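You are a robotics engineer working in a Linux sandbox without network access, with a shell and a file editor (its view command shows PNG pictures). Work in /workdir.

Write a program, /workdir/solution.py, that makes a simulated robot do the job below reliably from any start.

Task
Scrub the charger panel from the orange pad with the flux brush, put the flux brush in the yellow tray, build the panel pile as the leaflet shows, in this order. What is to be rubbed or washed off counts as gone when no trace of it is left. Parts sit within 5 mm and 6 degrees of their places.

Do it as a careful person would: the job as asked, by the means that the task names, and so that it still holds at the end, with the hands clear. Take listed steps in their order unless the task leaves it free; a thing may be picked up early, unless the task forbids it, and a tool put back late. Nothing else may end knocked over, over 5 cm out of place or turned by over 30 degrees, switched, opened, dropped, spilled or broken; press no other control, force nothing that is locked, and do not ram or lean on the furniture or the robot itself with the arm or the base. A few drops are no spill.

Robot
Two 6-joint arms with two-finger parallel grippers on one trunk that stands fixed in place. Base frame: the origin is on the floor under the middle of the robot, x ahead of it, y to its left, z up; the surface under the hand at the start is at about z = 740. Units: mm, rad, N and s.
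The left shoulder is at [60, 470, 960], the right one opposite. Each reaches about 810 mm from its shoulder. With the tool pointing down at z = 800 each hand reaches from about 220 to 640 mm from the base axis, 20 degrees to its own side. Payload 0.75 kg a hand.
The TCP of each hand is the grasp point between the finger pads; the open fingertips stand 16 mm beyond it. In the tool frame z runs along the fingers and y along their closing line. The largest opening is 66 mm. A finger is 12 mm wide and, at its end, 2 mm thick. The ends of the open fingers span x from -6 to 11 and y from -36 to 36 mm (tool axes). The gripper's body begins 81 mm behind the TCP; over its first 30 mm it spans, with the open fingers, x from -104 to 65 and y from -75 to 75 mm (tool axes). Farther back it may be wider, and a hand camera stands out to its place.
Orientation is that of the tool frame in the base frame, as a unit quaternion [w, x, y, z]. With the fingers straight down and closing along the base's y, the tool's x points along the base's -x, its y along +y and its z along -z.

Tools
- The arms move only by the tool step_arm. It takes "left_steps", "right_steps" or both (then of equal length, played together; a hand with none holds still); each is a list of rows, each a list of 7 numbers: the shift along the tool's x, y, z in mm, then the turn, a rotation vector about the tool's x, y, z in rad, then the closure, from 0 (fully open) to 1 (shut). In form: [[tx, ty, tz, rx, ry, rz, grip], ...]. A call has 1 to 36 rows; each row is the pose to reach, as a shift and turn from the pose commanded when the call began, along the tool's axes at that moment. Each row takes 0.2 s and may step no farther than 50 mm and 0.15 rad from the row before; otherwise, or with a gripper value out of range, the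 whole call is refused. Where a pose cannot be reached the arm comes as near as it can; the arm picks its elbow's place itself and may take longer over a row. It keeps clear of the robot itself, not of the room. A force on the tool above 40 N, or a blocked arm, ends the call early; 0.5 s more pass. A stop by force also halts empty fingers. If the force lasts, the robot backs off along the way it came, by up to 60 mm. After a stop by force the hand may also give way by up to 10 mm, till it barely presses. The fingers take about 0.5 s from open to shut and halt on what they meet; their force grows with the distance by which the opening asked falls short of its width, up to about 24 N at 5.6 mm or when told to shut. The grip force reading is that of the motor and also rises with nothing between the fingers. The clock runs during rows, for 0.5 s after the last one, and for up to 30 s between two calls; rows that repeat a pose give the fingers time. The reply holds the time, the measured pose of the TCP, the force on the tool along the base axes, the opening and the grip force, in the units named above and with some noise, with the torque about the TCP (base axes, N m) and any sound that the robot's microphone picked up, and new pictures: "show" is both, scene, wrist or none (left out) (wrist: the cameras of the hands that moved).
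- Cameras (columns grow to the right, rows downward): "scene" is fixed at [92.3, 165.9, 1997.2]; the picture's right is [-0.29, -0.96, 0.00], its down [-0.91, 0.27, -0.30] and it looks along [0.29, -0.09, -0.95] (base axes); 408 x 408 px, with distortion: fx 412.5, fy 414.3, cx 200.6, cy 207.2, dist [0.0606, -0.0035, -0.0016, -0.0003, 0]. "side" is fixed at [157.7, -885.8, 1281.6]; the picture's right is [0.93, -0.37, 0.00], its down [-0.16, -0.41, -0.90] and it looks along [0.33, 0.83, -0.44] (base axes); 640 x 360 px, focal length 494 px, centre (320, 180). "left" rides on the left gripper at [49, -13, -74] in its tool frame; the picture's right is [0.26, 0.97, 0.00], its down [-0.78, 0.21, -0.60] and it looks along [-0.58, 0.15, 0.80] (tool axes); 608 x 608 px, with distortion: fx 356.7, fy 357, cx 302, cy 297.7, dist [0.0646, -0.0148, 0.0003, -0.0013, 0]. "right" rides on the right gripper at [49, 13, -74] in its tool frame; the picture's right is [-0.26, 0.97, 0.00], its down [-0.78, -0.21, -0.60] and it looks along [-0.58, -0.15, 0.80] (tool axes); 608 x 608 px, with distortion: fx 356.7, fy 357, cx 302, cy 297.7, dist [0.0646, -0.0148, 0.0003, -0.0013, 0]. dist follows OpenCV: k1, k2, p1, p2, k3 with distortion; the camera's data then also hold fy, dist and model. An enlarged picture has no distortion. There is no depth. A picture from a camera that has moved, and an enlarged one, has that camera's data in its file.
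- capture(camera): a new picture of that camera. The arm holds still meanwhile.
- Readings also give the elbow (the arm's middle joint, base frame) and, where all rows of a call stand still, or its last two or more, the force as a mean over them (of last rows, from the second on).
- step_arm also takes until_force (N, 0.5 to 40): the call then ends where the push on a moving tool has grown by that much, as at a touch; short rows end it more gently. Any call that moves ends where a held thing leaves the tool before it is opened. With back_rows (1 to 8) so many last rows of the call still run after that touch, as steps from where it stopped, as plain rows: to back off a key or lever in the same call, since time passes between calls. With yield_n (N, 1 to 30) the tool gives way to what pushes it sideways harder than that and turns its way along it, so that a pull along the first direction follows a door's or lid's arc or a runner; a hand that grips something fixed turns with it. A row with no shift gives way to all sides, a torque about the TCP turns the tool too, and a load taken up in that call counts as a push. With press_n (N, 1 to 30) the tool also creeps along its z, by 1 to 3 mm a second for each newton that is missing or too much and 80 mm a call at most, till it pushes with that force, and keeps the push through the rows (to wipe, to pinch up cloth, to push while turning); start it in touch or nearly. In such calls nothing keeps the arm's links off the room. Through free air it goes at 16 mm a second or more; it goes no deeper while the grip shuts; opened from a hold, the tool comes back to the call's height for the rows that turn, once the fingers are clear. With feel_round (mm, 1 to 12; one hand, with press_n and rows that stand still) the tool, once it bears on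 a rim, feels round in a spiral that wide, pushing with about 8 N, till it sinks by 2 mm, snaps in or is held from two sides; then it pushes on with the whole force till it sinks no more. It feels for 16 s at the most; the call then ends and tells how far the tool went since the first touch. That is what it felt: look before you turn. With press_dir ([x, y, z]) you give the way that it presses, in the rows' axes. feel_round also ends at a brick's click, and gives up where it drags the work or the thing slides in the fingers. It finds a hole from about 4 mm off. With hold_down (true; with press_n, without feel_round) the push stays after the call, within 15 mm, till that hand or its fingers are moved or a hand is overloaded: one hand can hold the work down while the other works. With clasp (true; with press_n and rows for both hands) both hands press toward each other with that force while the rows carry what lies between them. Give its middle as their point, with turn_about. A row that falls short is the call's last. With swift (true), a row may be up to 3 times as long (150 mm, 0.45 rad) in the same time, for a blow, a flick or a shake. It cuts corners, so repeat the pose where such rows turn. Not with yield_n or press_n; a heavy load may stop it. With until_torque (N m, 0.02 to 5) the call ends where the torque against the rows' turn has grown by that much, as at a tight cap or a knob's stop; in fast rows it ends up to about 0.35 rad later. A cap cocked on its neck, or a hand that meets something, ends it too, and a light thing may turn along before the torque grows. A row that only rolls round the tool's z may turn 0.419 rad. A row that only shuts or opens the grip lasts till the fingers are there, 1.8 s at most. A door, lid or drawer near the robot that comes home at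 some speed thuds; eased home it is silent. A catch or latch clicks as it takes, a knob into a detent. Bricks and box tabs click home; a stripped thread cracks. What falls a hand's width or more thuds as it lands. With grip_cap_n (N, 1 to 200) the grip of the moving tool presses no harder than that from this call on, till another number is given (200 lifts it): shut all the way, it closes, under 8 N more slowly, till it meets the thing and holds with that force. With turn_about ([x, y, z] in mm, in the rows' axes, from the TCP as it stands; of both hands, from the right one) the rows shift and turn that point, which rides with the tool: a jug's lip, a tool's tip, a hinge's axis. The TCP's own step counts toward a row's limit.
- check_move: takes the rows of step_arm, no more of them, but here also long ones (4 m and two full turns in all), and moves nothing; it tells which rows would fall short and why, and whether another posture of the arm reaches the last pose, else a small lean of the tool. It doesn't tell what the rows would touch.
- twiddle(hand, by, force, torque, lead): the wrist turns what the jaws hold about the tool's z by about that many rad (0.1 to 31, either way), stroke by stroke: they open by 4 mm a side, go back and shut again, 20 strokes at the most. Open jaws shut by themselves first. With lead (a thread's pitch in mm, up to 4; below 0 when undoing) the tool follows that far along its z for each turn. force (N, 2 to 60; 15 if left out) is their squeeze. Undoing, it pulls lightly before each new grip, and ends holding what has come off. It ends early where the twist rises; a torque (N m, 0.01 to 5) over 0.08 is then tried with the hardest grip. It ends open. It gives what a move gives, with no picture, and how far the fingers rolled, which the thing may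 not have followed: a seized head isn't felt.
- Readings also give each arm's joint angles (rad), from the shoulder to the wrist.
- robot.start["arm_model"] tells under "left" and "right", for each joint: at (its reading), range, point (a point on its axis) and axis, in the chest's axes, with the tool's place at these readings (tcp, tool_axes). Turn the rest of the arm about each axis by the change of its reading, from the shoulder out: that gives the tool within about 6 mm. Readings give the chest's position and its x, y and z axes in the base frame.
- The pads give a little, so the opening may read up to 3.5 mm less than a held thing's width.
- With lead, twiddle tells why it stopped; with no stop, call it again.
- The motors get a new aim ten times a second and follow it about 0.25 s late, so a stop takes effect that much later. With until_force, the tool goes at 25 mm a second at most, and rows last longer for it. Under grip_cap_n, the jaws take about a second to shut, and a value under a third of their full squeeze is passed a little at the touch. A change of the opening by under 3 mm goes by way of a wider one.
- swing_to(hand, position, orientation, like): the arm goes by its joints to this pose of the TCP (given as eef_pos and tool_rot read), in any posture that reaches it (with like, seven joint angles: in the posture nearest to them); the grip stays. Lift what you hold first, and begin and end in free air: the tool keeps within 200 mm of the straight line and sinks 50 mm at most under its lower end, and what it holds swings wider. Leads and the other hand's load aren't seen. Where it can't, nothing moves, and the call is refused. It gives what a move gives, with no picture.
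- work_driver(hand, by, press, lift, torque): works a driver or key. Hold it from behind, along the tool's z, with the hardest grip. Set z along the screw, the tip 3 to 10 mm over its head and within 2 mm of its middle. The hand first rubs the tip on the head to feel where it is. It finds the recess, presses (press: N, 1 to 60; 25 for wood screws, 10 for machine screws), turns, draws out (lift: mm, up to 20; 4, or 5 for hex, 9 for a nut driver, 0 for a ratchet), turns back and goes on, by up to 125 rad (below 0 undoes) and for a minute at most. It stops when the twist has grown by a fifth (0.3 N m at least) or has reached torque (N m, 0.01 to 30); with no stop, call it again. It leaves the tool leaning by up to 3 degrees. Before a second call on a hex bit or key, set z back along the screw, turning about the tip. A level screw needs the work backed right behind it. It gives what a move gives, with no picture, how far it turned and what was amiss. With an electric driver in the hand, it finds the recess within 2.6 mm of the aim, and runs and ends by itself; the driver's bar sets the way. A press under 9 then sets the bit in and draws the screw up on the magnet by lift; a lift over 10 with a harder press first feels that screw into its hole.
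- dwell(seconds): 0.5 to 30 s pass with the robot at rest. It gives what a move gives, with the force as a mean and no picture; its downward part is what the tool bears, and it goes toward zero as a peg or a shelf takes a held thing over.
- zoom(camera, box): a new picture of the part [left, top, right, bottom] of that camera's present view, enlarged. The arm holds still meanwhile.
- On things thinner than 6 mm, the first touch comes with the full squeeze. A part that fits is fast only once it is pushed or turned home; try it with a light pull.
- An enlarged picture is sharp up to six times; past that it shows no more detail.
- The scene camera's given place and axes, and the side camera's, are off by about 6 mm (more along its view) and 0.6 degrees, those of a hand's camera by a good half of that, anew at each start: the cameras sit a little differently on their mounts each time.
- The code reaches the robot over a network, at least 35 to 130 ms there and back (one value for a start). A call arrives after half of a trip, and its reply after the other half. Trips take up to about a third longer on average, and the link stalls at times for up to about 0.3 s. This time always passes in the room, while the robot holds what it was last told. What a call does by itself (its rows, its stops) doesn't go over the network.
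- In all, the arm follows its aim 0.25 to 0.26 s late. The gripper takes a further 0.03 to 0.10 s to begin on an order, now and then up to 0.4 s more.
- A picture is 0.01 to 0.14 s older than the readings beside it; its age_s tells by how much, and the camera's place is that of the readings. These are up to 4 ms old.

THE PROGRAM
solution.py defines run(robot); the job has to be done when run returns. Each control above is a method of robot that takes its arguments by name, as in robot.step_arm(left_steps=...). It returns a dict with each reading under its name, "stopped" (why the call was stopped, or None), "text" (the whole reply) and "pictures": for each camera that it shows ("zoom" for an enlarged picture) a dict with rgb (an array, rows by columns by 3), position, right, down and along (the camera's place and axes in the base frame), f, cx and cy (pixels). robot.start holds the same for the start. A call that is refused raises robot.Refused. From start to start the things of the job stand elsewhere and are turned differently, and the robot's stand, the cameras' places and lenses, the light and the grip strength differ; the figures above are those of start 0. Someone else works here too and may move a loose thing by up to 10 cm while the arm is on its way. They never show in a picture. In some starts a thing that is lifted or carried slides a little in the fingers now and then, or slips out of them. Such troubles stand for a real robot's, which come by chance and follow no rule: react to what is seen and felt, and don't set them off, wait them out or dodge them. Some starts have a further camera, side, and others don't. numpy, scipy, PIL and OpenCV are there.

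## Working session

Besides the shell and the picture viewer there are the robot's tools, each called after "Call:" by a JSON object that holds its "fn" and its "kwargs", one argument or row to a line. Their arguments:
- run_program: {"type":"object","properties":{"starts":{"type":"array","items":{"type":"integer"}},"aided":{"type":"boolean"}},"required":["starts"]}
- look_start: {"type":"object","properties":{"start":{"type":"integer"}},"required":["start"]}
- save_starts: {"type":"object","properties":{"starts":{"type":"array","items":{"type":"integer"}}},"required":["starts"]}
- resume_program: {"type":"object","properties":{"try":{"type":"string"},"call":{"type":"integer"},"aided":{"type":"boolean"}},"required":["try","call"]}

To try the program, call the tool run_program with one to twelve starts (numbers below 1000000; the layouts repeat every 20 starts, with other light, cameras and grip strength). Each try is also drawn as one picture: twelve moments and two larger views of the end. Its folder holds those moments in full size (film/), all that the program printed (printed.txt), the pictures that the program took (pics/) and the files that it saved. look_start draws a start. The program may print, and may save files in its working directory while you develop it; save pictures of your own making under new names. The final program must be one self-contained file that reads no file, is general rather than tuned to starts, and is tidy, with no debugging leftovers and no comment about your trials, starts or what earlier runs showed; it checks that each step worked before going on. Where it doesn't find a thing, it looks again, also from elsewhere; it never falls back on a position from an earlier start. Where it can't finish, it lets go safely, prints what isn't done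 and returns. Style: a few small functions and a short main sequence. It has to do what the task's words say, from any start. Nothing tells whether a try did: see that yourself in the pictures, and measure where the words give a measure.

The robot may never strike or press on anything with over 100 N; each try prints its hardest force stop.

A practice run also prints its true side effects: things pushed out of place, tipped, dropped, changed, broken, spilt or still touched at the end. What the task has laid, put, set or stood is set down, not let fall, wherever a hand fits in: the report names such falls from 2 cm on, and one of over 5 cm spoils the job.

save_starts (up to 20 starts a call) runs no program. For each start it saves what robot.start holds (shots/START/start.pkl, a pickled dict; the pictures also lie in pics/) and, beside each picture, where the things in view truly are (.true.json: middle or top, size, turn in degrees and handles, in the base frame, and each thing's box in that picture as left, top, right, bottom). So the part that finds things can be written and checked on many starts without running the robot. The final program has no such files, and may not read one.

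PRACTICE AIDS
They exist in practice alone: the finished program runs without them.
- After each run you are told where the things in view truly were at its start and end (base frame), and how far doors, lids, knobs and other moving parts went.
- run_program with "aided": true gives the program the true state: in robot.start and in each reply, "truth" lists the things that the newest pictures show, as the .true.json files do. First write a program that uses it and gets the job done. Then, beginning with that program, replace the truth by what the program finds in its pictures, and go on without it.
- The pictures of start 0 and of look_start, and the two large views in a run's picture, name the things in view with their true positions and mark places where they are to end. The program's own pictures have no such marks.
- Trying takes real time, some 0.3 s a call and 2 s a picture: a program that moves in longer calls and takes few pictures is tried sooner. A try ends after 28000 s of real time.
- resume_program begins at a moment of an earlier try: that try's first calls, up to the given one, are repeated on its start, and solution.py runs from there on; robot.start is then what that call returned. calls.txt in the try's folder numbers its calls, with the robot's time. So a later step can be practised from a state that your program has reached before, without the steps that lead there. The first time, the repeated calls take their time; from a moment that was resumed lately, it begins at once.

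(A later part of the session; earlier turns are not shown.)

```bash
cd /workdir; cat src/a_base.py src/b_models.py src/c_vision.py
```

```text
import itertools
from dataclasses import dataclass, replace

import cv2
import numpy as np
from scipy.optimize import least_squares
from scipy.spatial.transform import Rotation

BENCH = 740.0
DEG = np.pi / 180
UP = np.array([0.0, 0.0, 1.0])


class Trouble(Exception):
    """A step did not work."""


# ---------------------------------------------------------------- poses

def rot(vector):
    return cv2.Rodrigues(np.asarray(vector, float))[0]


def pose(shift=(0, 0, 0), turn=(0, 0, 0)):
    T = np.eye(4)
    T[:3, :3], T[:3, 3] = rot(turn), shift
    return T


def flat(x, y, yaw, z=BENCH):
    return pose((x, y, z), (0, 0, yaw))


def axes(point, z, y):
    """The frame at a point with this z axis and a y axis as near to the given one as can be."""
    z = np.asarray(z, float) / np.linalg.norm(z)
    x = np.cross(y, z) / np.linalg.norm(np.cross(y, z))
    return np.vstack([np.c_[x, np.cross(z, x), z, point], [0, 0, 0, 1]])


def inv(T):
    return np.linalg.inv(T)


def twist(T):
    """Shift and rotation vector of a pose."""
    return np.r_[T[:3, 3], Rotation.from_matrix(T[:3, :3]).as_rotvec()]


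def apply(T, points):
    return np.asarray(points, float) @ T[:3, :3].T + T[:3, 3]


def yaw_of(T):
    return np.arctan2(T[1, 0], T[0, 0])


def raised(T, height):
    return pose((0, 0, height)) @ T


def distance(A, B):
    return np.linalg.norm(A[:3, 3] - B[:3, 3])


def spread(mm, degrees):
    return np.r_[np.broadcast_to(mm, 3), np.broadcast_to(degrees, 3) * DEG].astype(float)


# ---------------------------------------------------------------- what the things look like

TEAL, BLACK = (25, 100, 120), (34, 36, 42)
BOARD, PANEL, LAYER, FLOOR, TRAY, PAD = 1.6, 17.6, 18.2, 6.0, 4.0, 5.0
THICK = {'separator': 2.0, 'cover': 4.0}


@dataclass
class Model:
    parts: list        # coloured prisms, to draw it
    marks: list        # points that show well in a picture
    blocks: list       # boxes (low corner, high corner) to keep clear of
    back: tuple = ()   # further parts, and other marks, for a view of its underside


@dataclass(eq=False)
class Thing:
    kind: str
    T: np.ndarray
    doubted: np.ndarray = None     # its pose when a picture last seemed to show it gone

    @property
    def model(self):
        return MODELS[self.kind]

    def seen_from(self, C):
        """The parts to draw and the marks to look for."""
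        if self.model.back and (C - self.T)[:3, 3] @ self.T[:3, 2] < 0:
            return self.model.parts + self.model.back[0], self.model.back[1]
        return self.model.parts, self.model.marks

    def shell(self, gap=25):
        """Points all over the outside of the thing, in its own frame."""
        return np.array([point for low, high in self.model.blocks for point in itertools.product(
            *(np.linspace(a, b, 2 + int((b - a) / gap)) for a, b in zip(low, high)))])


def rect(x, y, length, width):
    return np.array([[-1, -1], [1, -1], [1, 1], [-1, 1]]) * [length / 2, width / 2] + [x, y]


def disc(x, y, radius):
    angles = np.arange(12) * np.pi / 6
    return np.c_[np.cos(angles), np.sin(angles)] * radius + [x, y]


def level(outline, z):
    return np.c_[outline, np.full(len(outline), z)]


def prism(outline, low, high, top, side=None, bottom=None, lean=(0, 0)):
    corners = np.r_[level(outline, low), level(np.add(outline, lean), high)]
    return corners, top, side or top, bottom or side or top


def rim(outline, z, gap):
    """Evenly spaced points round an outline."""
    return [point for a, b in zip(level(outline, z), np.roll(level(outline, z), -1, 0))
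            for point in np.linspace(a, b, max(1, round(np.linalg.norm(b - a) / gap)), endpoint=False)]


def panel_back(x):
    """The chips on the solder side of one board."""
    large = [(-7.2, 22.3, 6.2, 4.4), (11.8, 20.4, 4.6, 4.6), (5.4, -30, 4.4, 3.4)]
    small = [(-11, 32), (-7.5, 32), (-4, 32), (-14, 28), (-14, 25), (1, 28), (7.5, 26), (15, 27), (1.5, 21), (0, 16), (-13.5, 14), (-10, 13),
             (-6.5, 12), (-3, 13), (7, 14), (10.5, 13), (14, 14), (12, 9), (-11.5, 7.5), (-7, 6), (-2, 7.5), (-3, 3), (-4, -9), (2.5, -9), (6, -10),
             (9, -14), (-10, -12), (-10, -15.5), (-10, -18.5), (-10, -22), (-14.5, -14), (-14.5, -20), (-4.5, -19), (0, -23), (-5, -25), (-11, -31)]
    chips = [rect(*chip) + [x, 0] for chip in large + [(*at, 2, 2) for at in small]]
    return [prism(chip, -0.4, -0.2, (50, 62, 70)) for chip in chips], [(x + dx, y, -0.4) for dx, y, *_ in large + small[1::8]]


def panel_model():
    dark, slot = (45, 48, 52), (15, 50, 60)
    parts = [prism(rect(0, 0, 160, 86), 0, BOARD, (170, 170, 138), (110, 110, 85), (45, 185, 200))]
    marks = rim(rect(0, 0, 160, 86), BOARD / 2, 27)
    back = [], list(marks)
    for x in (-60, -20, 20, 60):
        parts += [prism(rect(x + 3, -8, 14, 20), BOARD, 5, dark),
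                  prism(rect(x + 3, -8, 18.4, 16), 3, 15, (75, 88, 55)),
                  prism(rect(x + 3, -8, 16, 14), 15, 15.5, dark),
                  prism(rect(x + 3, -8, 10.8, 10.6), 15.5, 16.4, (200, 215, 130)),
                  prism(rect(x - 14.5, -7, 4.6, 6.5), BOARD, 5, dark),
                  prism(rect(x, 15.5, 9.4, 6.6), BOARD, 5, dark)]
        marks += [(x + 3 + dx, -8 + dy, 16.4) for dx in (-5.4, 5.4) for dy in (-5.3, 5.3)]
        marks += [(x - 14.5, -7, 5), (x, 15.5, 5), (x + 15.5, 1, 10), (x + 15.5, -7.5, 10), (x - 1.5, -28.5, 10)]
        for dx, y, radius, height, sleeve in ((-10, -31.1, 4.9, 14.6, (35, 105, 95)), (2, 27, 4.9, 17.1, (62, 62, 82)),
                                              (12.9, 21, 4.9, 17.1, (62, 62, 82)), (-10, 16, 2.5, 9.6, (62, 70, 85))):
            parts += [prism(disc(x + dx, y, radius), BOARD, height - 0.1, sleeve),
                      prism(disc(x + dx, y, radius * 0.7), height - 0.1, height, (175, 190, 212))]
            marks.append((x + dx, y, height))
        parts += [prism(rect(x + dx, y, 2.8, 5.8), 4, 10, (35, 85, 170)) for dx, y in ((15.5, 1), (15.5, -7.5), (-1.5, -28.5))]
        cuts, ends = [rect(x - 10.8, 35, 8, 2.8)], [(x + 20, y) for y in (-35, -11, 37) if x < 60]
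        if ends:
            cuts += [rect(x + 20, -23, 2, 24), [(x + 19.7, -5), (x + 20.3, -5), (x + 21.5, 37), (x + 18.5, 37)]]
        parts += [prism(cut, BOARD, BOARD + 0.1, slot) for cut in cuts]
        marks += [(*end, BOARD) for end in ends]
        chips, spots = panel_back(x)
        back = back[0] + chips + [prism(cut, -0.1, 0, slot) for cut in cuts], back[1] + spots + [(*end, 0) for end in ends]
    return Model(parts, marks, [((-80, -43, 0), (80, 43, PANEL))], back)


def carrier_model():
    parts = [prism(rect(0, 0, 216, 202), 0, FLOOR, (48, 48, 55), BLACK),
             prism(rect(0, -96, 62, 4.5), FLOOR, FLOOR + 0.1, (150, 150, 155))]
    marks, blocks = rim(rect(0, 0, 216, 202), FLOOR / 2, 18), [((-108, -101, 0), (108, 101, FLOOR))]
    for sx, sy in itertools.product((-1, 1), repeat=2):
        for wing, flare in ((rect(92.5 * sx, 96.5 * sy, 25, 3), (0, 4 * sy)), (rect(103.5 * sx, 85.5 * sy, 3, 25), (4 * sx, 0))):
            parts += [prism(wing, z, z + 16, BLACK) for z in (FLOOR, 20, 36, 52)] + [prism(wing, 68, 76, BLACK, lean=flare)]
            both = np.r_[wing, wing + flare]
            blocks.append(((*both.min(0), 0), (*both.max(0), 76)))
    return Model(parts, marks, blocks)


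def brush_model():
    spine = np.array([(-91, 24.5), (-5, 6), (17, -9), (26, -11.7), (92, -11.7)])
    half = np.array([[0, 6.2], [0, 6.6], [0, 6], [0, 5], [0, 5]])
    parts = [prism(rect(57, -24, 61, 15.5), -4, 4, (40, 42, 46))]
    for share, top, colour in ((1, 2, (26, 32, 38)), (0.6, 6, (58, 64, 72))):
        low, high = spine - half * share, spine + half * share
        parts += [prism([low[i], low[i + 1], high[i + 1], high[i]], top - 4, top, colour) for i in range(4)]
    bristles = [(26.3, -21), (26.3, -32), (87.5, -32), (87.5, -21), (92, -16)]
    marks = rim(np.r_[(spine - half)[:3], bristles, (spine + half)[::-1]], 0, 10)
    return Model(parts, marks, [((-91, 8, -7), (-45, 31, 7)), ((-45, -16, -7), (26, 20, 7)), ((26, -31.5, -7), (92, -7, 7))])


def tray_model():
    walls = [rect(s * 50, 0, 4, 236) for s in (-1, 1)] + [rect(0, s * 117.5, 101, 4) for s in (-1, 1)]
    parts = [prism(rect(0, 0, 100, 235), 0, TRAY, (185, 165, 25))] + [prism(w, 0, 20, (200, 180, 40), (150, 130, 20)) for w in walls]
    return Model(parts, rim(rect(0, 0, 105, 240), 20, 25), [((*w.min(0), 0), (*w.max(0), 20)) for w in walls] + [((-50, -117, 0), (50, 117, 1))])


def holder_model():
    prongs = [rect(x + dx, y, 3, 22) for x in (-40, 0, 40) for dx in (-4, 4) for y in (-66, 66)]
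    parts = [prism(rect(0, 0, 104, 180), 0, 5, (80, 90, 108))] + [prism(p, 5, 45, (70, 82, 95)) for p in prongs]
    return Model(parts, rim(rect(0, 0, 104, 180), 5, 30), [((-52, -90, 0), (52, 90, 45))])


def slab_model(length, width, low, high, face, edge, gap=22):
    outline = rect(0, 0, length, width)
    return Model([prism(outline, low, high, face, edge, face)], rim(outline, (low + high) / 2, gap),
                 [((-length / 2, -width / 2, low), (length / 2, width / 2, high))])


MODELS = {'panel': panel_model(), 'carrier': carrier_model(), 'brush': brush_model(), 'tray': tray_model(),
          'holder': holder_model(), 'pad': slab_model(190, 100, 0, PAD, (160, 80, 42), (120, 60, 30)),
          'separator': slab_model(200, 186, -1, 1, (150, 170, 192), (185, 200, 220)),
          'cover': slab_model(200, 186, -2, 2, (110, 98, 75), (150, 135, 110)),
          'leaflet': slab_model(420, 297, -3, 0, (175, 185, 195), (175, 185, 195), 40)}
ON_ITS_SIDE = pose((0, 0, 7))
PARTS_DOWN = pose((0, 0, PANEL), (np.pi, 0, 0))
RESTING = {'panel': [np.eye(4), PARTS_DOWN], 'brush': [ON_ITS_SIDE, ON_ITS_SIDE @ pose(turn=(np.pi, 0, 0))],
           'separator': [pose((0, 0, 1))], 'cover': [pose((0, 0, 2))]}
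LEANING = pose((0, 67.5, 132), (63 * DEG, 0, 0))
RACK = [('holder', np.eye(4))] + [(kind, axes((x + 93 * tilt, 0, 98), (1, 0, -tilt), (0, 0, 1))) for kind, x, tilt in
                                  (('separator', 40, 0.033), ('separator', 0, 0.033), ('cover', -40, 0.0))]


# ---------------------------------------------------------------- seeing

@dataclass
class View:
    """A picture without distortion, its camera matrix and the camera's pose."""
    rgb: np.ndarray
    K: np.ndarray
    C: np.ndarray
    hidden: np.ndarray = None

    @classmethod
    def of(cls, picture, C, blockers=()):
        """Blockers are balls (x, y, z, radius) that stand in the way."""
        K = np.array([[picture['f'], 0, picture['cx']], [0, picture.get('fy', picture['f']), picture['cy']], [0, 0, 1]], float)
        rgb = np.asarray(picture['rgb'], np.uint8)
        maps = cv2.initUndistortRectifyMap(K, np.array(picture.get('dist', [0] * 5), float), None, K, rgb.shape[1::-1], cv2.CV_32FC2)
        view = cls(cv2.remap(rgb, maps[0], None, cv2.INTER_CUBIC), K, C)
        view.hidden = cv2.remap(np.zeros(rgb.shape[:2], np.uint8), maps[0], None, cv2.INTER_NEAREST, borderValue=1)
        for ball in blockers:
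            depth = (ball[:3] - C[:3, 3]) @ C[:3, 2]
            if depth > ball[3] + 5:
                cv2.circle(view.hidden, view.pixels(ball[:3]).astype(int).tolist(), int(ball[3] * K[0, 0] / depth), 1, -1)
        return view

    def pixels(self, points):
        local = (np.asarray(points) - self.C[:3, 3]) @ self.C[:3, :3]
        return local[..., :2] / np.maximum(local[..., 2:], 1) * self.K[[0, 1], [0, 1]] + self.K[:2, 2]

    def turned(self, C, K, size):
        """What a camera in the same place sees that is turned to C and has the matrix K."""
        H = K @ C[:3, :3].T @ self.C[:3, :3] @ inv(self.K)
        blur = max(0.01, 0.4 * self.K[0, 0] / K[0, 0])
        rgb = cv2.warpPerspective(cv2.GaussianBlur(self.rgb, (0, 0), blur), H, size, borderValue=TEAL)
        return View(rgb, K, C, cv2.warpPerspective(self.hidden, H, size, flags=cv2.INTER_NEAREST, borderValue=1))

    def reduced(self, points, fineness=1.9):
        """The picture made so small that the nearer ones of these points have about so many pixels to the mm."""
        scale = np.clip(self.K[0, 0] / np.percentile(np.linalg.norm(points - self.C[:3, 3], axis=1), 25) / fineness, 1, 2.2)
        size = tuple(int(length / scale) for length in self.rgb.shape[1::-1])
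        return self.turned(self.C, self.K / [[scale], [scale], [1]], size) if scale > 1.1 else self

    def facing(self, point, reach, step, along=None):
        """A square view round a point, `reach` mm to each side, `step` mm to the pixel."""
        C = axes(self.C[:3, 3], point - self.C[:3, 3] if along is None else along, self.C[:3, 1] if along is None else (0, -1, 0))
        local, size = apply(inv(C), point), int(2 * reach / step)
        f = local[2] / step
        K = np.array([[f, 0, size / 2 - local[0] / step], [0, f, size / 2 - local[1] / step], [0, 0, 1]])
        return self.turned(C, K, (size, size))


def draw(view, things, fine=3):
    """The things as this camera would see them on the bench, and which of them each pixel shows (from 1)."""
    height, width = view.rgb.shape[:2]
    image, jobs = np.full((height * fine, width * fine, 4), (*TEAL, 0), np.uint8), []
    for number, thing in enumerate(things, 1):
        for corners, *colours in thing.seen_from(view.C)[0]:
            points = apply(thing.T, corners)
            offsets = points - view.C[:3, 3]
            if (offsets @ view.C[:3, 2]).min() > 5:
                jobs.append((round(thing.T[2, 3] + np.sign(thing.T[2, 2]) * corners[:, 2].mean(), 1), -np.linalg.norm(offsets.mean(0)), number, points, colours))
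    for _, _, number, points, (top, side, bottom) in sorted(jobs, key=lambda job: job[:2]):
        corners = np.round(((view.pixels(points) + 0.5) * fine - 0.5) * 16).astype(np.int32)
        low, high = np.split(corners, 2)
        cv2.fillConvexPoly(image, cv2.convexHull(corners), (*side, number), shift=4)
        if cv2.contourArea(high, True) < 0:
            cv2.fillConvexPoly(image, high, (*top, number), shift=4)
        if cv2.contourArea(low, True) > 0:
            cv2.fillConvexPoly(image, low, (*bottom, number), shift=4)
    rgb = cv2.resize(image[..., :3], (width, height), interpolation=cv2.INTER_AREA)
    return cv2.GaussianBlur(rgb, (0, 0), 0.7), image[fine // 2::fine, fine // 2::fine, 3]


def moved(things, D):
    return [replace(thing, T=D @ thing.T) for thing in things]


def likeness(view, things, margin=3):
    """How well a drawing of the things fits the picture at each shift; the middle of the map is no shift."""
    drawn, owner = draw(view, things, 2)
    mask = cv2.dilate((owner > 0).astype(np.uint8), np.ones((2 * margin + 1,) * 2))
    x, y, w, h = cv2.boundingRect(mask)
    if min(w, h) < 4:
        return np.zeros(owner.shape, np.float32)
    real = np.where(view.hidden[..., None] > 0, np.uint8(TEAL), view.rgb)
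    rows, columns = owner.shape
    real = cv2.copyMakeBorder(real, *[max(rows, columns) // 2 + 1] * 4, cv2.BORDER_CONSTANT, value=TEAL)
    real = real[y + 1:y + h + rows, x + 1:x + w + columns].astype(np.float32)
    weight = mask[y:y + h, x:x + w].astype(np.float32)
    patch = drawn[y:y + h, x:x + w].astype(np.float32)
    patch = (patch - patch[weight > 0].mean(0)) * weight[..., None]
    sums = [cv2.matchTemplate(np.ascontiguousarray(layer), weight, cv2.TM_CCORR) for layer in (*cv2.split(real), (real ** 2).sum(2))]
    variance = sums[3] - sum(s ** 2 for s in sums[:3]) / weight.sum()
    energy = (patch ** 2).sum()
    return cv2.matchTemplate(real, patch, cv2.TM_CCORR) / np.sqrt(energy * np.maximum(variance, 0.2 * energy))


def search(view, things, centre, reach, turns, step, along=None):
    """Rough matches, best first, as (score, motion): the things turn about the line of sight and shift across it."""
    size = max(np.linalg.norm(apply(t.T, t.shell()) - centre, axis=1).max() for t in things)
    small = view.facing(centre, reach + size, step, along)
    hub, found = pose(centre) @ pose(turn=twist(small.C)[3:]), []
    for turn in turns:
        spin = hub @ pose(turn=(0, 0, turn)) @ inv(hub)
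        scores = likeness(small, moved(things, spin))
        for row, column in np.argwhere((scores > 0.25) & (scores == cv2.dilate(scores, np.ones((9, 9))))):
            shift = (np.array([column, row]) - len(scores) // 2) * step
            if np.abs(shift).max() <= reach:
                found.append((float(scores[row, column]), pose(hub[:3, :2] @ shift) @ spin))
    return sorted(found, key=lambda item: -item[0])


def detail(rgb):
    """A picture's sharp changes of colour and brightness, without its soft shadows."""
    logs = np.log(np.float32(rgb) + 50)
    logs -= 0.7 * logs.mean(2, keepdims=True)
    return cv2.GaussianBlur(logs, (0, 0), 1.0) - cv2.GaussianBlur(logs, (0, 0), 3.8)


def match_patch(real, patch, reach):
    """Where a patch lies in a piece of picture, and a matrix that drops the direction in which it can't tell."""
    scores = cv2.matchTemplate(real, patch, cv2.TM_CCOEFF_NORMED)
    away = (np.mgrid[-reach:reach + 1, -reach:reach + 1] ** 2).sum(0) / reach ** 2
    row, column = np.unravel_index(np.argmax((scores - 0.03 * away)[1:-1, 1:-1]), (2 * reach - 1,) * 2)
    s = scores[row:row + 3, column:column + 3]
    if s[1, 1] < 0.45:
        return None
    mixed = (s[2, 2] + s[0, 0] - s[0, 2] - s[2, 0]) / 4
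    bend = -np.array([[s[1, 2] + s[1, 0] - 2 * s[1, 1], mixed], [mixed, s[2, 1] + s[0, 1] - 2 * s[1, 1]]])
    finer = np.clip(np.linalg.pinv(bend, 0.1) @ [s[1, 2] - s[1, 0], s[2, 1] - s[0, 1]] / 2, -1, 1)
    slopes = np.reshape(np.gradient(patch.astype(float), axis=(1, 0)), (2, -1))
    strength, directions = np.linalg.eigh(slopes @ slopes.T)
    return finer + [column + 1 - reach, row + 1 - reach], (directions * np.sqrt(np.clip(strength / strength[1] * 1.15 - 0.15, 0, 1))).T


def match(view, things, others, reach, half=9):
    """The marks found in the picture, as (thing's index, mark, pixel, weight), and how many were in sight.
    What lies loose in the carrier doesn't tell where the carrier is."""
    drawn, owner = draw(view, things + others)
    pad, found, visible = half + reach, [], 0
    real, drawn = cv2.copyMakeBorder(detail(view.rgb), *[pad] * 4, cv2.BORDER_CONSTANT), detail(drawn)
    for index, thing in enumerate(things[:1] if things[0].kind == 'carrier' else things):
        marks = thing.seen_from(view.C)[1]
        for mark, pixel in zip(marks, view.pixels(apply(thing.T, marks))):
            x, y = np.round(pixel).astype(int)
            if not (half <= x < drawn.shape[1] - half and half <= y < drawn.shape[0] - half):
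                continue
            window = np.s_[y - half:y + half + 1, x - half:x + half + 1]
            if view.hidden[window].any() or drawn[window].std() < 0.003 or index + 1 not in owner[y - 2:y + 3, x - 2:x + 3]:
                continue
            visible += 1
            hit = match_patch(real[y:y + 2 * pad + 1, x:x + 2 * pad + 1], drawn[window], reach)
            if hit:
                found.append((index, mark, pixel + hit[0], hit[1]))
    return [np.array(column) for column in zip(*found)], visible


def misses(view, poses, matches):
    index, marks, pixels, weights = matches
    T = np.array(poses)[index]
    points = np.einsum('nij,nj->ni', T[:, :3, :3], marks) + T[:, :3, 3]
    return np.einsum('nij,nj->ni', weights, view.pixels(points) - pixels)


@dataclass
class Fit:
    D: np.ndarray            # the motion that takes the things to where they are seen
    matches: list = None
    good: int = 0
    visible: int = 0

    def holds(self, least=10, share=0.6):
        return self.good >= max(least, share * self.visible)


def fit(view, things, frame, sigma, others=(), start=np.eye(4), reaches=(10, 4, 3)):
    """Move the things together till their drawing fits the picture; sigma is their freedom along the frame's axes."""
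    def motion(x):
        return frame @ pose(x[:3], x[3:]) @ back

    def errors(x):
        D = motion(x)
        return misses(view, [D @ thing.T for thing in things], matches)

    back = inv(frame)
    x = twist(back @ start @ frame)
    for reach in reaches:
        matches, visible = match(view, moved(things, motion(x)), list(others), reach)
        if not matches:
            return Fit(motion(x), visible=visible)
        for slack in (reach, reach / 2, 2, 1, 1):
            trust = 2 / np.sqrt(1 + (errors(x) ** 2).sum(1, keepdims=True) / slack ** 2)
            at, *beside = [np.r_[(errors(y) * trust).ravel(), y / sigma] for y in x + np.eye(7, 6, -1) * 1e-5]
            x = x - np.linalg.lstsq((beside - at).T / 1e-5, at, rcond=None)[0]
    good = np.linalg.norm(errors(x), axis=1) < 2.8
    return Fit(motion(x), [column[good] for column in matches], int(good.sum()), visible)
```

```bash
cd /workdir; cat src/d_arm.py
```

```text
# ---------------------------------------------------------------- the arms

SIDE = {'left': 1.0, 'right': -1.0}
UPPER_ARM, CRANK, FOREARM, HAND = 305.85, 0.19595, 300.0, 199.7
LOW = np.array([-2.0, -1.5, 0.50, -2.9, 0.22, -2.9])
HIGH = np.array([2.2, 1.19, 2.8, 2.9, 2.08, 2.9])
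SLACK = np.array([0.1, 0.025, 0.15, 0.1, 0.1, 0.1])
PARKED = np.array([1.85, -0.8, 2.25, 0.0, 1.6, 0.6])
FRICTION = np.array([2.0, 13.0, 6.0, 3.5, 4.0, 3.0]) / 1000
LEVER = np.array([550.0, 550.0, 400.0, 200.0, 200.0, 100.0])
WIDE = 66.0


def turns(axis, angles):
    """A stack of rotations about the y (1) or z (2) axis."""
    R = np.tile(np.eye(3), (len(angles), 1, 1))
    i, j = (axis + 1) % 3, (axis + 2) % 3
    R[:, i, i] = R[:, j, j] = np.cos(angles)
    R[:, j, i], R[:, i, j] = np.sin(angles), -np.sin(angles)
    return R


def links(hand, q):
    """Shoulder, elbows, wrists and tool poses for a stack of joint vectors."""
    q = np.atleast_2d(q) * [-SIDE[hand], 1, 1, -SIDE[hand], 1, -SIDE[hand]]
    shoulder, waist = np.array([60, 470 * SIDE[hand], 960]), turns(2, q[:, 0])
    elbow = shoulder + UPPER_ARM * (waist @ turns(1, q[:, 1] + CRANK))[:, :, 2]
    forearm = waist @ turns(1, q[:, 1] + q[:, 2])
    wrist, T = elbow + FOREARM * forearm[:, :, 2], np.tile(np.eye(4), (len(q), 1, 1))
    T[:, :3, :3] = forearm @ turns(2, q[:, 3]) @ turns(1, q[:, 4]) @ turns(2, q[:, 5])
    T[:, :3, 3] = wrist + HAND * T[:, :3, 2]
    return shoulder, elbow, wrist, T


def forward(hand, q):
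    return links(hand, q)[3][0]


def inverse(hand, T, slack=0.0):
    """The joints that put the tool at T, or None."""
    way = T[:3, 3] - HAND * T[:3, 2] - [60, 470 * SIDE[hand], 960]
    length, heading, sign = np.linalg.norm(way), np.arctan2(way[1], way[0]), -SIDE[hand]
    bend = np.arccos(np.clip((length ** 2 - UPPER_ARM ** 2 - FOREARM ** 2) / (2 * UPPER_ARM * FOREARM), -1, 1))
    lift = np.arccos(way[2] / length) - np.arctan2(FOREARM * np.sin(bend), UPPER_ARM + FOREARM * np.cos(bend))
    M = (rot((0, 0, heading)) @ rot((0, lift + bend, 0))).T @ T[:3, :3]
    q = np.array([sign * heading, lift - CRANK, bend + CRANK, sign * np.arctan2(M[1, 2], M[0, 2]),
                  np.arccos(np.clip(M[2, 2], -1, 1)), sign * np.arctan2(M[2, 1], -M[2, 0])])
    return q if np.all(q > LOW - slack) and np.all(q < HIGH + slack) else None


def outreach(q):
    """How far the wrist is out from the shoulder's axis."""
    return UPPER_ARM * np.sin(q[1] + CRANK) + FOREARM * np.sin(q[1] + q[2])


def sag(q):
    """How far each joint hangs behind its command under the arm's weight."""
    return np.array([0, 3.2e-5 * outreach(q), 0.0075, 0, 0, 0])


def finger_balls(opening):
    return np.array([(x + sx * wide, sy * (opening / 2 + out), z, radius) for sx in (-1, 1) for sy in (-1, 1)
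                     for x, wide, out, z, radius in ((2.5, 3, 1, 13, 3), (2, 5, 2, 7, 3.5), (2, 7, 3.5, 0, 4), (2, 9, 5.5, -9, 5),
                                                     (1, 11, 8, -19, 6), (1, 14, 10, -30, 8), (0, 16, 12, -44, 10), (0, 14, 14, -62, 12))])


def body_balls(hand):
    rail = [(x, y, z, 8) for x in (-14, 14) for y in np.linspace(-69, 69, 9) for z in (-87, -101)]
    lens = [(55, -14.5 * SIDE[hand], -86, 12), (35, -12 * SIDE[hand], -92, 8), (26, 25, -104, 7), (26, -25, -104, 7)]
    return np.array(rail + lens + [(-98, 0, -122, 25), (-72, 0, -130, 24), (-45, 0, -130, 18), (-10, 0, -123, 32), (0, 0, -160, 36)])


def gaps(balls, blocks):
    """For each set of balls, the least gap to any of the blocks (inverse poses, half sizes)."""
    back, half = blocks
    local = np.abs(np.einsum('bij,npj->npbi', back[:, :3, :3], balls[..., :3], optimize=True) + back[:, :3, 3]) - half
    outside = np.linalg.norm(np.maximum(local, 0), axis=-1) + np.minimum(local.max(-1), 0)
    return (outside.min(-1) - balls[..., 3]).min(-1)


def between(A, B, mm=8.0, rad=0.04):
    """Poses on the straight way from A to B, without A."""
    turn = twist(inv(A) @ B)[3:]
    count = int(max(distance(A, B) / mm, np.linalg.norm(turn) / rad)) + 1
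    return [pose((B[:3, 3] - A[:3, 3]) * k) @ A @ pose(turn=turn * k) for k in np.arange(1, count + 1) / count]


def joint_line(a, b, mm=25.0):
    return np.linspace(a, b, 2 + int(np.abs(b - a) @ LEVER / mm))


class Arm:
    def __init__(self, cell, hand):
        self.cell, self.hand = cell, hand
        self.errors = np.zeros(12)           # offsets of the six joints and of the camera on its mount
        self.mount = inv(self.read_pose()) @ camera_pose(cell.robot.start['pictures'][hand])
        self.sent = self.read_joints()
        self.bias, self.band = np.zeros(6), FRICTION.copy()
        self.heading = np.zeros(6)
        self.opening, self.width = WIDE, 0.0
        self.held = self.hold = self.in_hand = self.came_from = None

    def reading(self, name):
        return self.cell.reply[f'{self.hand}_{name}']

    def read_pose(self):
        return pose(self.reading('eef_pos'), Rotation.from_quat(np.roll(self.reading('tool_rot'), -1)).as_rotvec())

    def read_joints(self):
        return np.delete(np.array(self.reading('joint angles'), float), 2)

    @property
    def q(self):
        return self.read_joints() + self.errors[:6]

    @property
    def tool(self):
        return forward(self.hand, self.q)

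    def camera(self, joints, errors):
        return forward(self.hand, joints + errors[:6]) @ self.mount @ pose(errors[6:9], errors[9:])

    def balls(self, q, opening=None, load=None, skip=0):
        """The arm as balls (x, y, z, radius) for a stack of joint vectors, without the first `skip` rings of the fingers."""
        fingers = finger_balls(self.opening if opening is None else opening).reshape(4, -1, 4)[:, skip:].reshape(-1, 4)
        local = np.vstack([fingers, body_balls(self.hand)] + ([] if load is None else [level(load, 1.0)]))
        shoulder, elbow, wrist, T = links(self.hand, q)
        points = [np.einsum('nij,pj->npi', T[:, :3, :3], local[:, :3]) + T[:, None, :3, 3]]
        points += [(a + (b - a) * k)[:, None] for a, b in ((wrist, elbow), (elbow, shoulder)) for k in np.arange(6) / 6]
        radii = np.r_[local[:, 3], [36] * 6, [45] * 6]
        return np.dstack([np.hstack(points), np.tile(radii, (len(T), 1))])

    def boxes(self):
        """The arm as it stands, as boxes (frame, low corner, high corner)."""
        shoulder, elbow, wrist, T = (np.squeeze(part) for part in links(self.hand, self.q))
        rings = finger_balls(self.opening).reshape(4, -1, 4).swapaxes(0, 1).reshape(-1, 4)
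        parts = np.split(rings, [16, 24]) + np.split(body_balls(self.hand), [36, 38, 43])
        limbs = [(axes(a, b - a, np.cross(wrist - elbow, elbow - shoulder)), (-r, -r, -r), (r, r, np.linalg.norm(b - a) + r))
                 for a, b, r in ((wrist, elbow, 36), (elbow, shoulder, 45))]
        return limbs + [(T, (part[:, :3] - part[:, 3:]).min(0), (part[:, :3] + part[:, 3:]).max(0)) for part in parts]

    def clearance(self, q, blocks, **how):
        """The least gap to the blocks, of the hand to its own arm and of the wrist to the shoulder's axis, for a stack of joint vectors."""
        balls = self.balls(q, **how)
        hand, own = balls[:, :-14, None], balls[:, None, -10:]
        inner = (np.linalg.norm(hand[..., :3] - own[..., :3], axis=-1) - hand[..., 3] - own[..., 3]).min((1, 2))
        return np.min([gaps(balls, blocks), inner + 15, outreach(np.atleast_2d(q).T) - 65], axis=0)

    def load(self):
        return None if self.held is None else apply(self.in_hand, self.held.shell())

    def send(self, commands, openings):
        """Play joint commands as rows."""
        poses = links(self.hand, commands)[3]
        while len(poses):
            back, rows = inv(forward(self.hand, self.sent)), []
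            while len(rows) < min(36, len(poses)) and (not rows or np.linalg.norm(rows[-1][3:6]) < 2.2):
                rows.append([*map(float, twist(back @ poses[len(rows)])), float(1 - openings[len(rows)] / WIDE)])
            stopped = self.cell.call('step_arm', **{f'{self.hand}_steps': rows})['stopped']
            count = len(rows)
            self.sent, self.opening = commands[count - 1], openings[count - 1]
            if stopped or np.abs(self.read_joints() - self.sent).max() > 0.13:
                self.take_over()
                raise Trouble(f'the {self.hand} arm stopped: {stopped or "it fell short"}')
            poses, commands, openings = poses[count:], commands[count:], openings[count:]

    def take_over(self):
        """Command the place where the arm stands, so that later rows start from a known pose."""
        self.sent, self.heading = self.read_joints() - sag(self.q), np.zeros(6)
        T = forward(self.hand, self.sent)
        self.cell.call('swing_to', hand=self.hand, position=T[:3, 3].tolist(), like=np.insert(self.sent, 2, 0).tolist(),
                       orientation=np.roll(Rotation.from_matrix(T[:3, :3]).as_quat(), 1).tolist())

    def follow(self, path, openings=None, pace=1.0, dead=0.25):
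        """Go through joint vectors; each joint's command leads by its sag and its friction."""
        openings = np.broadcast_to(self.opening if openings is None else openings, len(path))
        commands, grips, turned = [self.sent], [self.opening], self.q
        for q, opening in zip(path, openings):
            going = np.abs(q - turned) * LEVER > dead
            self.heading = np.where(going, np.sign(q - turned), self.heading)
            turned = np.where(going, q, turned)
            commands.append(q - self.errors[:6] - sag(q) + self.bias + self.heading * self.band)
            grips.append(opening)
        commands, poses = np.array(commands), links(self.hand, commands)[3]
        rows = [max(distance(a, b) / 42, np.linalg.norm(twist(inv(a) @ b)[3:]) / 0.115, np.abs(p - q).max() / 0.2, abs(wider) / 40) / pace + 1e-6
                for a, b, p, q, wider in zip(poses, poses[1:], commands, commands[1:], np.diff(grips))]
        clock = np.r_[0, np.cumsum(rows)]
        ticks = np.linspace(0, clock[-1], int(clock[-1]) + 2)[1:]
        ticks = np.r_[ticks, ticks[-1]]
        self.send(np.array([np.interp(ticks, clock, column) for column in commands.T]).T, np.interp(ticks, clock, grips))

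    def learn(self):
        """Note how far the command leads each joint that has just come to rest in free air."""
        seen = self.sent - self.read_joints() + sag(self.q)
        news = np.clip(seen - self.bias - self.heading * self.band, -0.012, 0.012) * np.abs(self.heading)
        self.bias = np.clip(self.bias + 0.55 * news, -0.02, 0.02)
        self.band = np.clip(self.band + 0.15 * news * self.heading, FRICTION / 2, FRICTION * 2)

    def settle(self, q, within=1.0, tries=5):
        for _ in range(tries):
            self.learn()
            off = twist(inv(self.tool) @ forward(self.hand, q))
            if np.linalg.norm(off[:3]) < within and np.linalg.norm(off[3:]) < within * 0.006:
                break
            still = np.abs(q - self.q) * LEVER < 0.4 * within
            self.heading[still] = 0
            self.follow([np.where(still, self.q, q)], dead=0.01)

    def glide(self, *poses, openings=None, pace=0.5, within=None):
        """Move the tool on straight lines; with `within`, correct it till it is that many mm from the last pose."""
        legs = [between(A, B) for A, B in zip((self.tool,) + poses, poses)]
        path = [inverse(self.hand, T, SLACK) for leg in legs for T in leg]
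        if any(q is None for q in path) or np.abs(np.diff([self.q] + path, axis=0)).max() > 1:
            raise Trouble(f'the {self.hand} arm cannot reach')
        if openings is not None:
            openings = np.interp(np.arange(len(path)) + 1, np.cumsum([0] + [len(leg) for leg in legs]), [self.opening, *openings])
        self.follow(path, openings, pace)
        if within:
            self.settle(path[-1], within)

    def grip(self, opening):
        self.send(np.array([self.sent] * 2), [opening] * 2)
        return self.reading('grip_width')

    def route(self, goal, margin=22):
        """Joint vectors on a free way to the goal, by way of as few random postures as it takes."""
        blocks, load, start = self.cell.blocks(self, [self.held], PANEL), self.load(), self.q
        ends = np.minimum(self.clearance([start, goal], blocks, load=load) - 2, margin)

        def free(a, b):
            path = joint_line(a, b)
            need = np.minimum(margin, np.minimum(*[gap + np.abs(path - end) @ LEVER / 25 for gap, end in zip(ends, (start, goal))]))
            return all(np.all(self.clearance(path[k::4], blocks, load=load) > need[k::4]) for k in range(min(4, len(path))))

        trees, rng = ([[start]], [[goal]]), np.random.default_rng(0)
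        ways = [[start, goal]] if free(start, goal) else []
        for attempt in range(600):
            if ways and (len(ways[0]) == 2 or attempt > 25):
                break
            via = start + (goal - start) * rng.choice([0, 1, rng.random()]) + [0, -0.2, 0, 0, 0, 0]
            via = np.clip(via + rng.normal(size=6) * [0.4, 0.4, 0.4, 0.6, 0.5, 0.8] * min(1.5, 0.3 + attempt / 60), LOW, HIGH)
            if self.clearance(via, blocks, load=load)[0] < margin:
                continue
            nearest = [[tree[0]] + sorted(tree[1:], key=lambda way: np.abs(way[-1] - via) @ LEVER)[:2] for tree in trees]
            grown = [next((way + [via] for way in near if free(way[-1], via)), None) for near in nearest]
            if all(grown):
                ways.append(grown[0] + grown[1][-2::-1])
            for tree, way in zip(trees, grown):
                tree += [way] if way else []
        if not ways:
            raise Trouble(f'no free way for the {self.hand} arm')
        way = min(ways, key=lambda way: (np.abs(np.diff(way, axis=0)) @ LEVER).sum())
        return np.vstack([joint_line(a, b, 15)[1:] for a, b in zip(way, way[1:])])

    def travel(self, goal, within=None, opening=None):
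        """Go to a pose or a joint vector round whatever is in the way."""
        goal = goal if goal.ndim == 1 else inverse(self.hand, goal, SLACK)
        if goal is None:
            raise Trouble(f'the {self.hand} arm cannot reach')
        self.follow(self.route(goal), opening)
        if within:
            self.settle(goal, within)

    def park(self):
        if np.abs(self.q - PARKED).max() > 0.15:
            self.travel(PARKED)


def camera_pose(picture):
    return axes(picture['position'], picture['along'], picture['down'])
```

```bash
cd /workdir; cat src/e_cell.py
```

```text
# ---------------------------------------------------------------- the workplace

ROBOT = [((-260, -620, 760), (170, 620, 835)), ((-230, -40, 0), (-130, 40, 2000))]
ON_BENCH = spread((30, 30, 0.01), (0.01, 0.01, 15))
ANYHOW = spread((30, 30, 10), (3, 3, 15))
ALL_ROUND = np.arange(0, 360, 10) * DEG
LAYOUT = [('carrier', [('carrier', np.eye(4))], 1), ('tray', [('tray', np.eye(4))], 1),
          ('pad', [('pad', np.eye(4)), ('panel', raised(PARTS_DOWN, PAD))], 1),
          ('panel', [('panel', np.eye(4))], 5), ('brush', [('brush', ON_ITS_SIDE)], 1)]


def place(group, T):
    return [Thing(kind, T @ local) for kind, local in group]


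def shift(things, D):
    for thing in things:
        thing.T = D @ thing.T


def neighbours(cell, things, reach=260):
    return [other for other in cell.but(things) if distance(other.T, things[0].T) < reach and other.kind != 'leaflet']


def upright(thing):
    """A frame at the thing whose z axis points up."""
    return pose(thing.T[:3, 3])


class Cell:
    """The robot and what is known of the things round it."""

    def __init__(self, robot):
        self.robot, self.reply = robot, robot.start
        self.scene = robot.start['pictures']['scene']
        self.scene_error = np.zeros(6)
        self.things, self.pile, self.furniture, self.area, self.calibrated = [], [], [], None, False
        self.arms = [Arm(self, 'left'), Arm(self, 'right')]

    def call(self, name, **arguments):
        try:
            reply = getattr(self.robot, name)(**arguments)
        except self.robot.Refused as refusal:
            raise Trouble(f'{name} was refused: {refusal}')
        if 'left_eef_pos' in reply:
            self.reply = reply
        for arm in self.arms:
            if arm.held:
                arm.held.T = arm.tool @ arm.in_hand
        return reply

    def all(self, *kinds):
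        return [thing for thing in self.things if thing.kind in kinds]

    def one(self, kind):
        return self.all(kind)[0]

    def but(self, things):
        return [thing for thing in self.things if thing not in things]

    def other(self, arm):
        return self.arms[arm is self.arms[0]]

    def busy_arm(self):
        return next((arm for arm in self.arms if arm.held), None)

    def blocks(self, arm=None, without=(), floor=0.0):
        """Everything that this arm must keep clear of, as inverse poses and half sizes of boxes."""
        boxes = [(np.eye(4), *box) for box in [((0, -2000, 0), (2000, 2000, BENCH + floor))] + ROBOT + self.furniture]
        boxes += [(thing.T, *box) for thing in self.but(without) for box in thing.model.blocks]
        boxes += self.other(arm).boxes() if arm else []
        return (np.array([inv(T @ pose(np.add(low, high) / 2)) for T, low, high in boxes]),
                np.array([np.subtract(high, low) / 2 for _, low, high in boxes]))

    def scene_camera(self, error):
        return camera_pose(self.scene) @ pose(error[:3], error[3:])

    def scene_view(self, points):
        """An enlarged picture of these points from the scene camera."""
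        C = self.scene_camera(self.scene_error)
        pixels, size = View.of(self.scene, C).pixels(points), len(self.scene['rgb'])
        half = np.clip(np.ptp(pixels, axis=0).max() / 2 + 8, size / 12, size / 2)
        middle = np.clip((pixels.min(0) + pixels.max(0)) / 2, half, size - half)
        box = [int(round(v)) for v in (*(middle - half), *(middle + half))]
        blockers = np.vstack([arm.balls(arm.q)[0] + [0, 0, 0, 4] for arm in self.arms])
        return View.of(self.call('zoom', camera='scene', box=box)['pictures']['zoom'], C, blockers)

    def close_up(self, things, margin=15):
        points = np.vstack([apply(thing.T, thing.shell()) for thing in things])
        return self.scene_view(np.vstack([points + [dx, dy, 0] for dx in (-margin, margin) for dy in (-margin, margin)]))

    def overview(self):
        return self.scene_view([(x, y, BENCH) for x in (200, 760) for y in (-560, 620)])

    def hand_view(self, arm, thing=None):
        """A picture of the hand's camera, at a size that suits the thing to be looked at."""
        picture = self.call('capture', camera=arm.hand)['pictures'][arm.hand]
        blockers = finger_balls(arm.reading('grip_width')) + [0, 0, 0, 1.5]
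        if arm.held and arm.held is not thing:
            blockers = np.vstack([blockers, level(apply(arm.in_hand, arm.held.shell(12)), 6)])
        view = View.of(picture, arm.camera(arm.read_joints(), arm.errors), np.c_[apply(arm.tool, blockers[:, :3]), blockers[:, 3]])
        return view.reduced(apply(thing.T, thing.model.marks)) if thing else view


def candidates(view, group, centre, reach, yaws=ALL_ROUND):
    """Where on the bench the group may stand, as (score, things)."""
    T = flat(*centre, 0)
    return [(score, place(group, D @ T)) for score, D in search(view, place(group, T), T[:3, 3], reach, -np.asarray(yaws), 4.0, -UP)]


def facing_right(view, things, choices):
    """Of the turns that look much alike, the one that fits best."""
    def agreement(things):
        drawn, owner = draw(view, things)
        mask = cv2.dilate((owner > 0).astype(np.uint8), np.ones((5, 5))) > view.hidden
        a, b = detail(drawn)[mask], detail(view.rgb)[mask]
        return (a * b).sum() / np.sqrt((a * a).sum() * (b * b).sum() + 1e-9)

    hub, tried = upright(things[0]), []
    for turn in choices:
        spun = moved(things, hub @ pose(turn=(0, 0, turn)) @ inv(hub))
        found = fit(view, spun, hub, ON_BENCH, reaches=(6, 3))
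        tried.append((agreement(moved(spun, found.D)), moved(spun, found.D)))
    return max(tried, key=lambda item: item[0])[1]


def label_side(view, T):
    """The carrier's pose, turned so that its label lies at -y."""
    grey = view.rgb.min(2)
    def brightness(T):
        strip = apply(T, [(x, y, FLOOR) for x in range(-28, 29) for y in (-97, -96, -95)])
        return cv2.remap(grey, np.float32(view.pixels(strip))[None], None, cv2.INTER_LINEAR).mean()

    return max((T, T @ pose(turn=(0, 0, np.pi))), key=brightness)


def confirm(cell, things, sigma=ON_BENCH, others=()):
    """Look closely at things that were found roughly; returns the picture if they are there, and corrects their poses."""
    view, first = cell.close_up(things), things[0]
    shift(things, fit(view, things, upright(first), sigma, others, reaches=(16, 8, 4)).D)
    if first.kind == 'carrier':
        shift(things, label_side(view, facing_right(view, things, (0, np.pi / 2))[0].T) @ inv(first.T))
    for thing in things:
        if thing.kind == 'panel' and first.kind != 'carrier':
            thing.T = facing_right(view, [thing], (0, np.pi))[0].T
    found = fit(view, things, upright(first), sigma, others, reaches=(4, 3))
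    shift(things, found.D)
    DEBUG(view, first, replace(found, D=np.eye(4)), cell)
    return view if found.holds(6, 0.2 if first.kind == 'leaflet' else 0.5) else None


def discover(cell, guesses, known, sigma=ON_BENCH, patience=4):
    """Look closely at the best guesses that are none of the known things; yields those that hold, with their pictures."""
    tried = []
    for _, things in sorted(guesses, key=lambda guess: -guess[0]):
        first = things[0]
        if first.T[0, 3] < 180 or any(other.kind == first.kind and np.linalg.norm((first.T - other.T)[:2, 3]) < 50 for other in known + tried):
            continue
        tried += [replace(first), first]
        view = confirm(cell, things, sigma)
        if view:
            yield things, view
        elif not (patience := patience - 1):
            return


def survey(cell):
    """Find all the things, and from them the shelf and the wall cabinet."""
    sights, cell.things = [], []
    for name, group, count in LAYOUT + [('rack', RACK, 1), ('leaflet', [('leaflet', LEANING)], 1)]:
        middle = np.mean([thing.T[:2, 3] for thing in cell.all('panel', 'carrier')] or [(480, 0)], axis=0)
        centre, reach, yaws = {'rack': (middle + [0, 370], 180, np.arange(-130, -49, 5) * DEG),
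                               'leaflet': (middle + [200, -60], 200, np.arange(-110, -69, 5) * DEG)}.get(name, ((480, 0), 560, ALL_ROUND))
        for attempt in range(3):
            overview = cell.overview() if attempt or not sights else overview
            found = list(itertools.islice(discover(cell, candidates(overview, group, centre, reach, yaws), cell.things), count))
            cell.things += [thing for things, _ in found for thing in things]
            sights, count = sights + found, count - len(found)
            if not count:
                break
        else:
            raise Trouble(f'no {name} was found')
    left = cell.one('holder').T[1, 3] + 150
    cell.furniture = [((middle[0], left, 0), (2000, 2000, 2000)), ((middle[0] + 290, -2000, 1050), (2000, 2000, 2000))]
    cell.area = cv2.convexHull(np.float32(np.vstack([apply(t.T, t.shell())[:, :2] for t in cell.but(cell.all('leaflet'))])))
    return sights


def open_groups(cell):
    """The things that can be seen from above, in groups that move as one."""
    rack = cell.one('holder')
    standing = [sheet for sheet in cell.all(*THICK) if sheet not in cell.pile and distance(sheet.T, rack.T) < 120]
    groups = [[cell.one('carrier')] + cell.pile, [rack] + standing]
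    return groups + [[thing] for thing in cell.but(sum(groups, []) + cell.all('leaflet') + [arm.held for arm in cell.arms])]


def track(cell, view, things, sigma, reaches):
    """Fit things where they were; a panel's four boards are alike, so it may fit better one board further along."""
    T, others = things[0].T, neighbours(cell, things)
    found = fit(view, things, upright(things[0]), sigma, others, reaches=reaches)
    for step in (40, -40) if things[0].kind == 'panel' and not found.holds(share=0.9) else ():
        other = fit(view, things, upright(things[0]), sigma, others, T @ pose((step, 0, 0)) @ inv(T), reaches)
        found = other if other.holds(found.good + 4, found.good / max(found.visible, 1) + 0.1) else found
    DEBUG(view, things[0], found, cell)
    return found


def travelled(thing, D):
    """How far this motion takes any part of the thing sideways."""
    return np.linalg.norm((apply(D @ thing.T, thing.shell()) - apply(thing.T, thing.shell()))[:, :2], axis=1).max()


def follow_up(cell, things, view=None):
    """Correct the poses of things that are about where they were; tells whether they are."""
    found = track(cell, view or cell.close_up(things), things, ON_BENCH, (14, 6, 3))
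    if found.holds(6, 0.8):
        shift(things, found.D)
    return found.holds(6, 0.8)


def ground(cell, T):
    """How high above the bench a thing comes to lie here."""
    if np.all(np.abs(apply(inv(cell.one('carrier').T), T[:3, 3])[:2]) < 100):
        return max([FLOOR] + [sheet.T[2, 3] - BENCH + 1 for sheet in cell.pile if sheet.kind in THICK])
    return PAD * np.all(np.abs(apply(inv(cell.one('pad').T), T[:3, 3])[:2]) < (95, 50))


def find_again(cell, things):
    """Search for things that were moved or have fallen: first near their last place, then all over the bench."""
    first, yaw = things[0], yaw_of(things[0].T)
    known = cell.but(things + cell.pile[:len(cell.pile) // 3 * 3])
    for centre, reach, yaws, sigma in ((first.T[:2, 3], 130, yaw + np.arange(-30, 31, 5) * DEG, ON_BENCH),
                                       ((480, 0), 560, ALL_ROUND, ON_BENCH), ((480, 0), 560, ALL_ROUND, ANYHOW)):
        overview = cell.overview()
        if first.kind in RESTING:
            guesses = [guess for way in RESTING[first.kind] for height in {0, PAD, ground(cell, cell.one('carrier').T)}
                       for guess in candidates(overview, [(first.kind, raised(way, height))], centre, reach, yaws)
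                       if ground(cell, guess[1][0].T) == height]
        else:
            foot = inv(flat(*first.T[:2, 3], yaw))
            guesses = candidates(overview, [(thing.kind, foot @ thing.T) for thing in things], centre, reach, yaws)
        for found, _ in discover(cell, guesses, known, sigma):
            return shift(things, found[0].T @ inv(first.T))
    raise Trouble(f'the {first.kind} was not found again')


def refresh(cell):
    """Look at everything anew."""
    lost = [things for things in open_groups(cell) if not follow_up(cell, things)]
    for things in sorted(lost, key=lambda things: things[0].kind in RESTING):
        find_again(cell, things)


def stow(arm):
    """Draw the arm straight back and up from wherever it starts, then turn it out of the picture."""
    folded = np.r_[arm.q[0], PARKED[1:3], arm.q[3], PARKED[4], arm.q[5]]
    high = np.r_[folded[0], -0.55, 1.75, folded[3], 1.9, folded[5]]
    way = [arm.q, high, np.r_[PARKED[0], high[1:3], 0, high[4], PARKED[5]], PARKED]
    arm.follow(np.vstack([joint_line(a, b, 15)[1:] for a, b in zip(way, way[1:])]))
    arm.take_over()


def viewpoints(cell, arm, count):
    """Postures, as unlike each other as can be, from which the hand's camera sees a panel."""
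    rng, blocks, options = np.random.default_rng(0), cell.blocks(arm), []
    panels = [panel for panel in cell.all('panel') if panel.T[2, 2] > 0]
    for _ in range(1500):
        panel = panels[rng.integers(len(panels))]
        C = axes((0, 0, 0), (*rng.uniform(-0.7, 0.7, 2), -1), (0, 1, 0)) @ pose(turn=(0, 0, rng.uniform(-np.pi, np.pi)))
        q = inverse(arm.hand, pose(panel.T[:3, 3] - C[:3, 2] * rng.uniform(200, 260)) @ C @ inv(arm.mount))
        if q is not None and np.abs(q[[3, 5]]).max() < 2 and q[2] > 0.8 and arm.clearance(q, blocks)[0] > 55:
            options.append(q)
    if len(options) < count:
        raise Trouble(f'the {arm.hand} hand has no view of a panel')
    chosen = [min(options, key=lambda q: np.abs(q[3:] - [0, 1.3, 0.5]).sum())]
    while len(chosen) < count:
        chosen.append(max(options, key=lambda q: min(np.linalg.norm((q - c) * [2, 2, 1, 1, 1.5, 0.5]) for c in chosen)))
    return chosen[:1] + sorted(chosen[1:], key=lambda q: q[5])


def adjust(cell, panels, sightings):
    """Fit the errors of both arms and of all cameras, and the panels' places, to every sighting."""
    def unpack(x):
        return x[:6], (x[6:18], x[18:30]), [panel.T @ flat(*v, 0) for panel, v in zip(panels, x[30:].reshape(-1, 3))]

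    def residuals(x):
        scene, errors, poses = unpack(x)
        out = [x / sigma]
        for arm, joints, view, matches in sightings:
            C = arm.camera(joints, errors[cell.arms.index(arm)]) if arm else cell.scene_camera(scene)
            out.append(misses(replace(view, C=C), poses, matches).ravel())
        return np.concatenate(out)

    per_arm = np.r_[np.array([0.7, 0.7, 0.7, 3, 3, 3]) * DEG, spread(2.5, 0.3)]
    sigma = np.r_[spread((5, 5, 10), 0.5), per_arm, per_arm, np.tile([100, 100, 1], len(panels))]
    start = np.r_[cell.scene_error, cell.arms[0].errors, cell.arms[1].errors, np.zeros(3 * len(panels))]
    solved = least_squares(residuals, start, x_scale='jac', loss='soft_l1', max_nfev=10)
    before = cell.scene_camera(cell.scene_error)
    cell.scene_error, errors, poses = unpack(solved.x)
    for arm, found in zip(cell.arms, errors):
        arm.errors = found
    for thing in cell.but(panels):
        seen = cell.scene_camera(cell.scene_error) @ inv(before) @ thing.T
        eye, height = cell.scene_camera(cell.scene_error)[:3, 3], thing.T[2, 3]
        point = eye + (seen[:3, 3] - eye) * (height - eye[2]) / (seen[2, 3] - eye[2])
        thing.T = pose(point - thing.T[:3, 3]) @ thing.T
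    for panel, T in zip(panels, poses):
        panel.T = T


def calibrate(cell, sights):
    """Let each hand look at the panels from several sides, to learn where it truly is."""
    panels = [panel for panel in cell.all('panel') if panel.T[2, 2] > 0]
    sightings = []
    for things, view in sights:
        if things[0] in panels:
            matches = fit(view, things, upright(things[0]), spread(20, 2), reaches=(4, 3)).matches
            sightings.append((None, None, view, [matches[0] + panels.index(things[0])] + matches[1:]))
    for arm in cell.arms:
        seen = 0
        for q in viewpoints(cell, arm, 5):
            arm.travel(q)
            view = cell.hand_view(arm)
            centre = view.C[:3, 3] + view.C[:3, 2] * 230
            near = [panel for panel in panels if np.linalg.norm(panel.T[:3, 3] - centre) < 230]
            fits = [fit(view, panels, view.C, spread(15, 5), start=D, reaches=(12, 6, 3)) for _, D in
                    search(view, near, centre, 25 if seen else 60, np.array([0] if seen else [-4, 0, 4]) * DEG, 2.5)[:1 if seen else 3]]
            best = max(fits, key=lambda found: found.good, default=None)
            if best and best.holds(20):
                sightings.append((arm, arm.read_joints(), view, best.matches))
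                adjust(cell, panels, sightings)
                seen += 1
        arm.park()
        if seen < 3:
            raise Trouble(f'the {arm.hand} hand could not be calibrated')

    cell.calibrated = True
```

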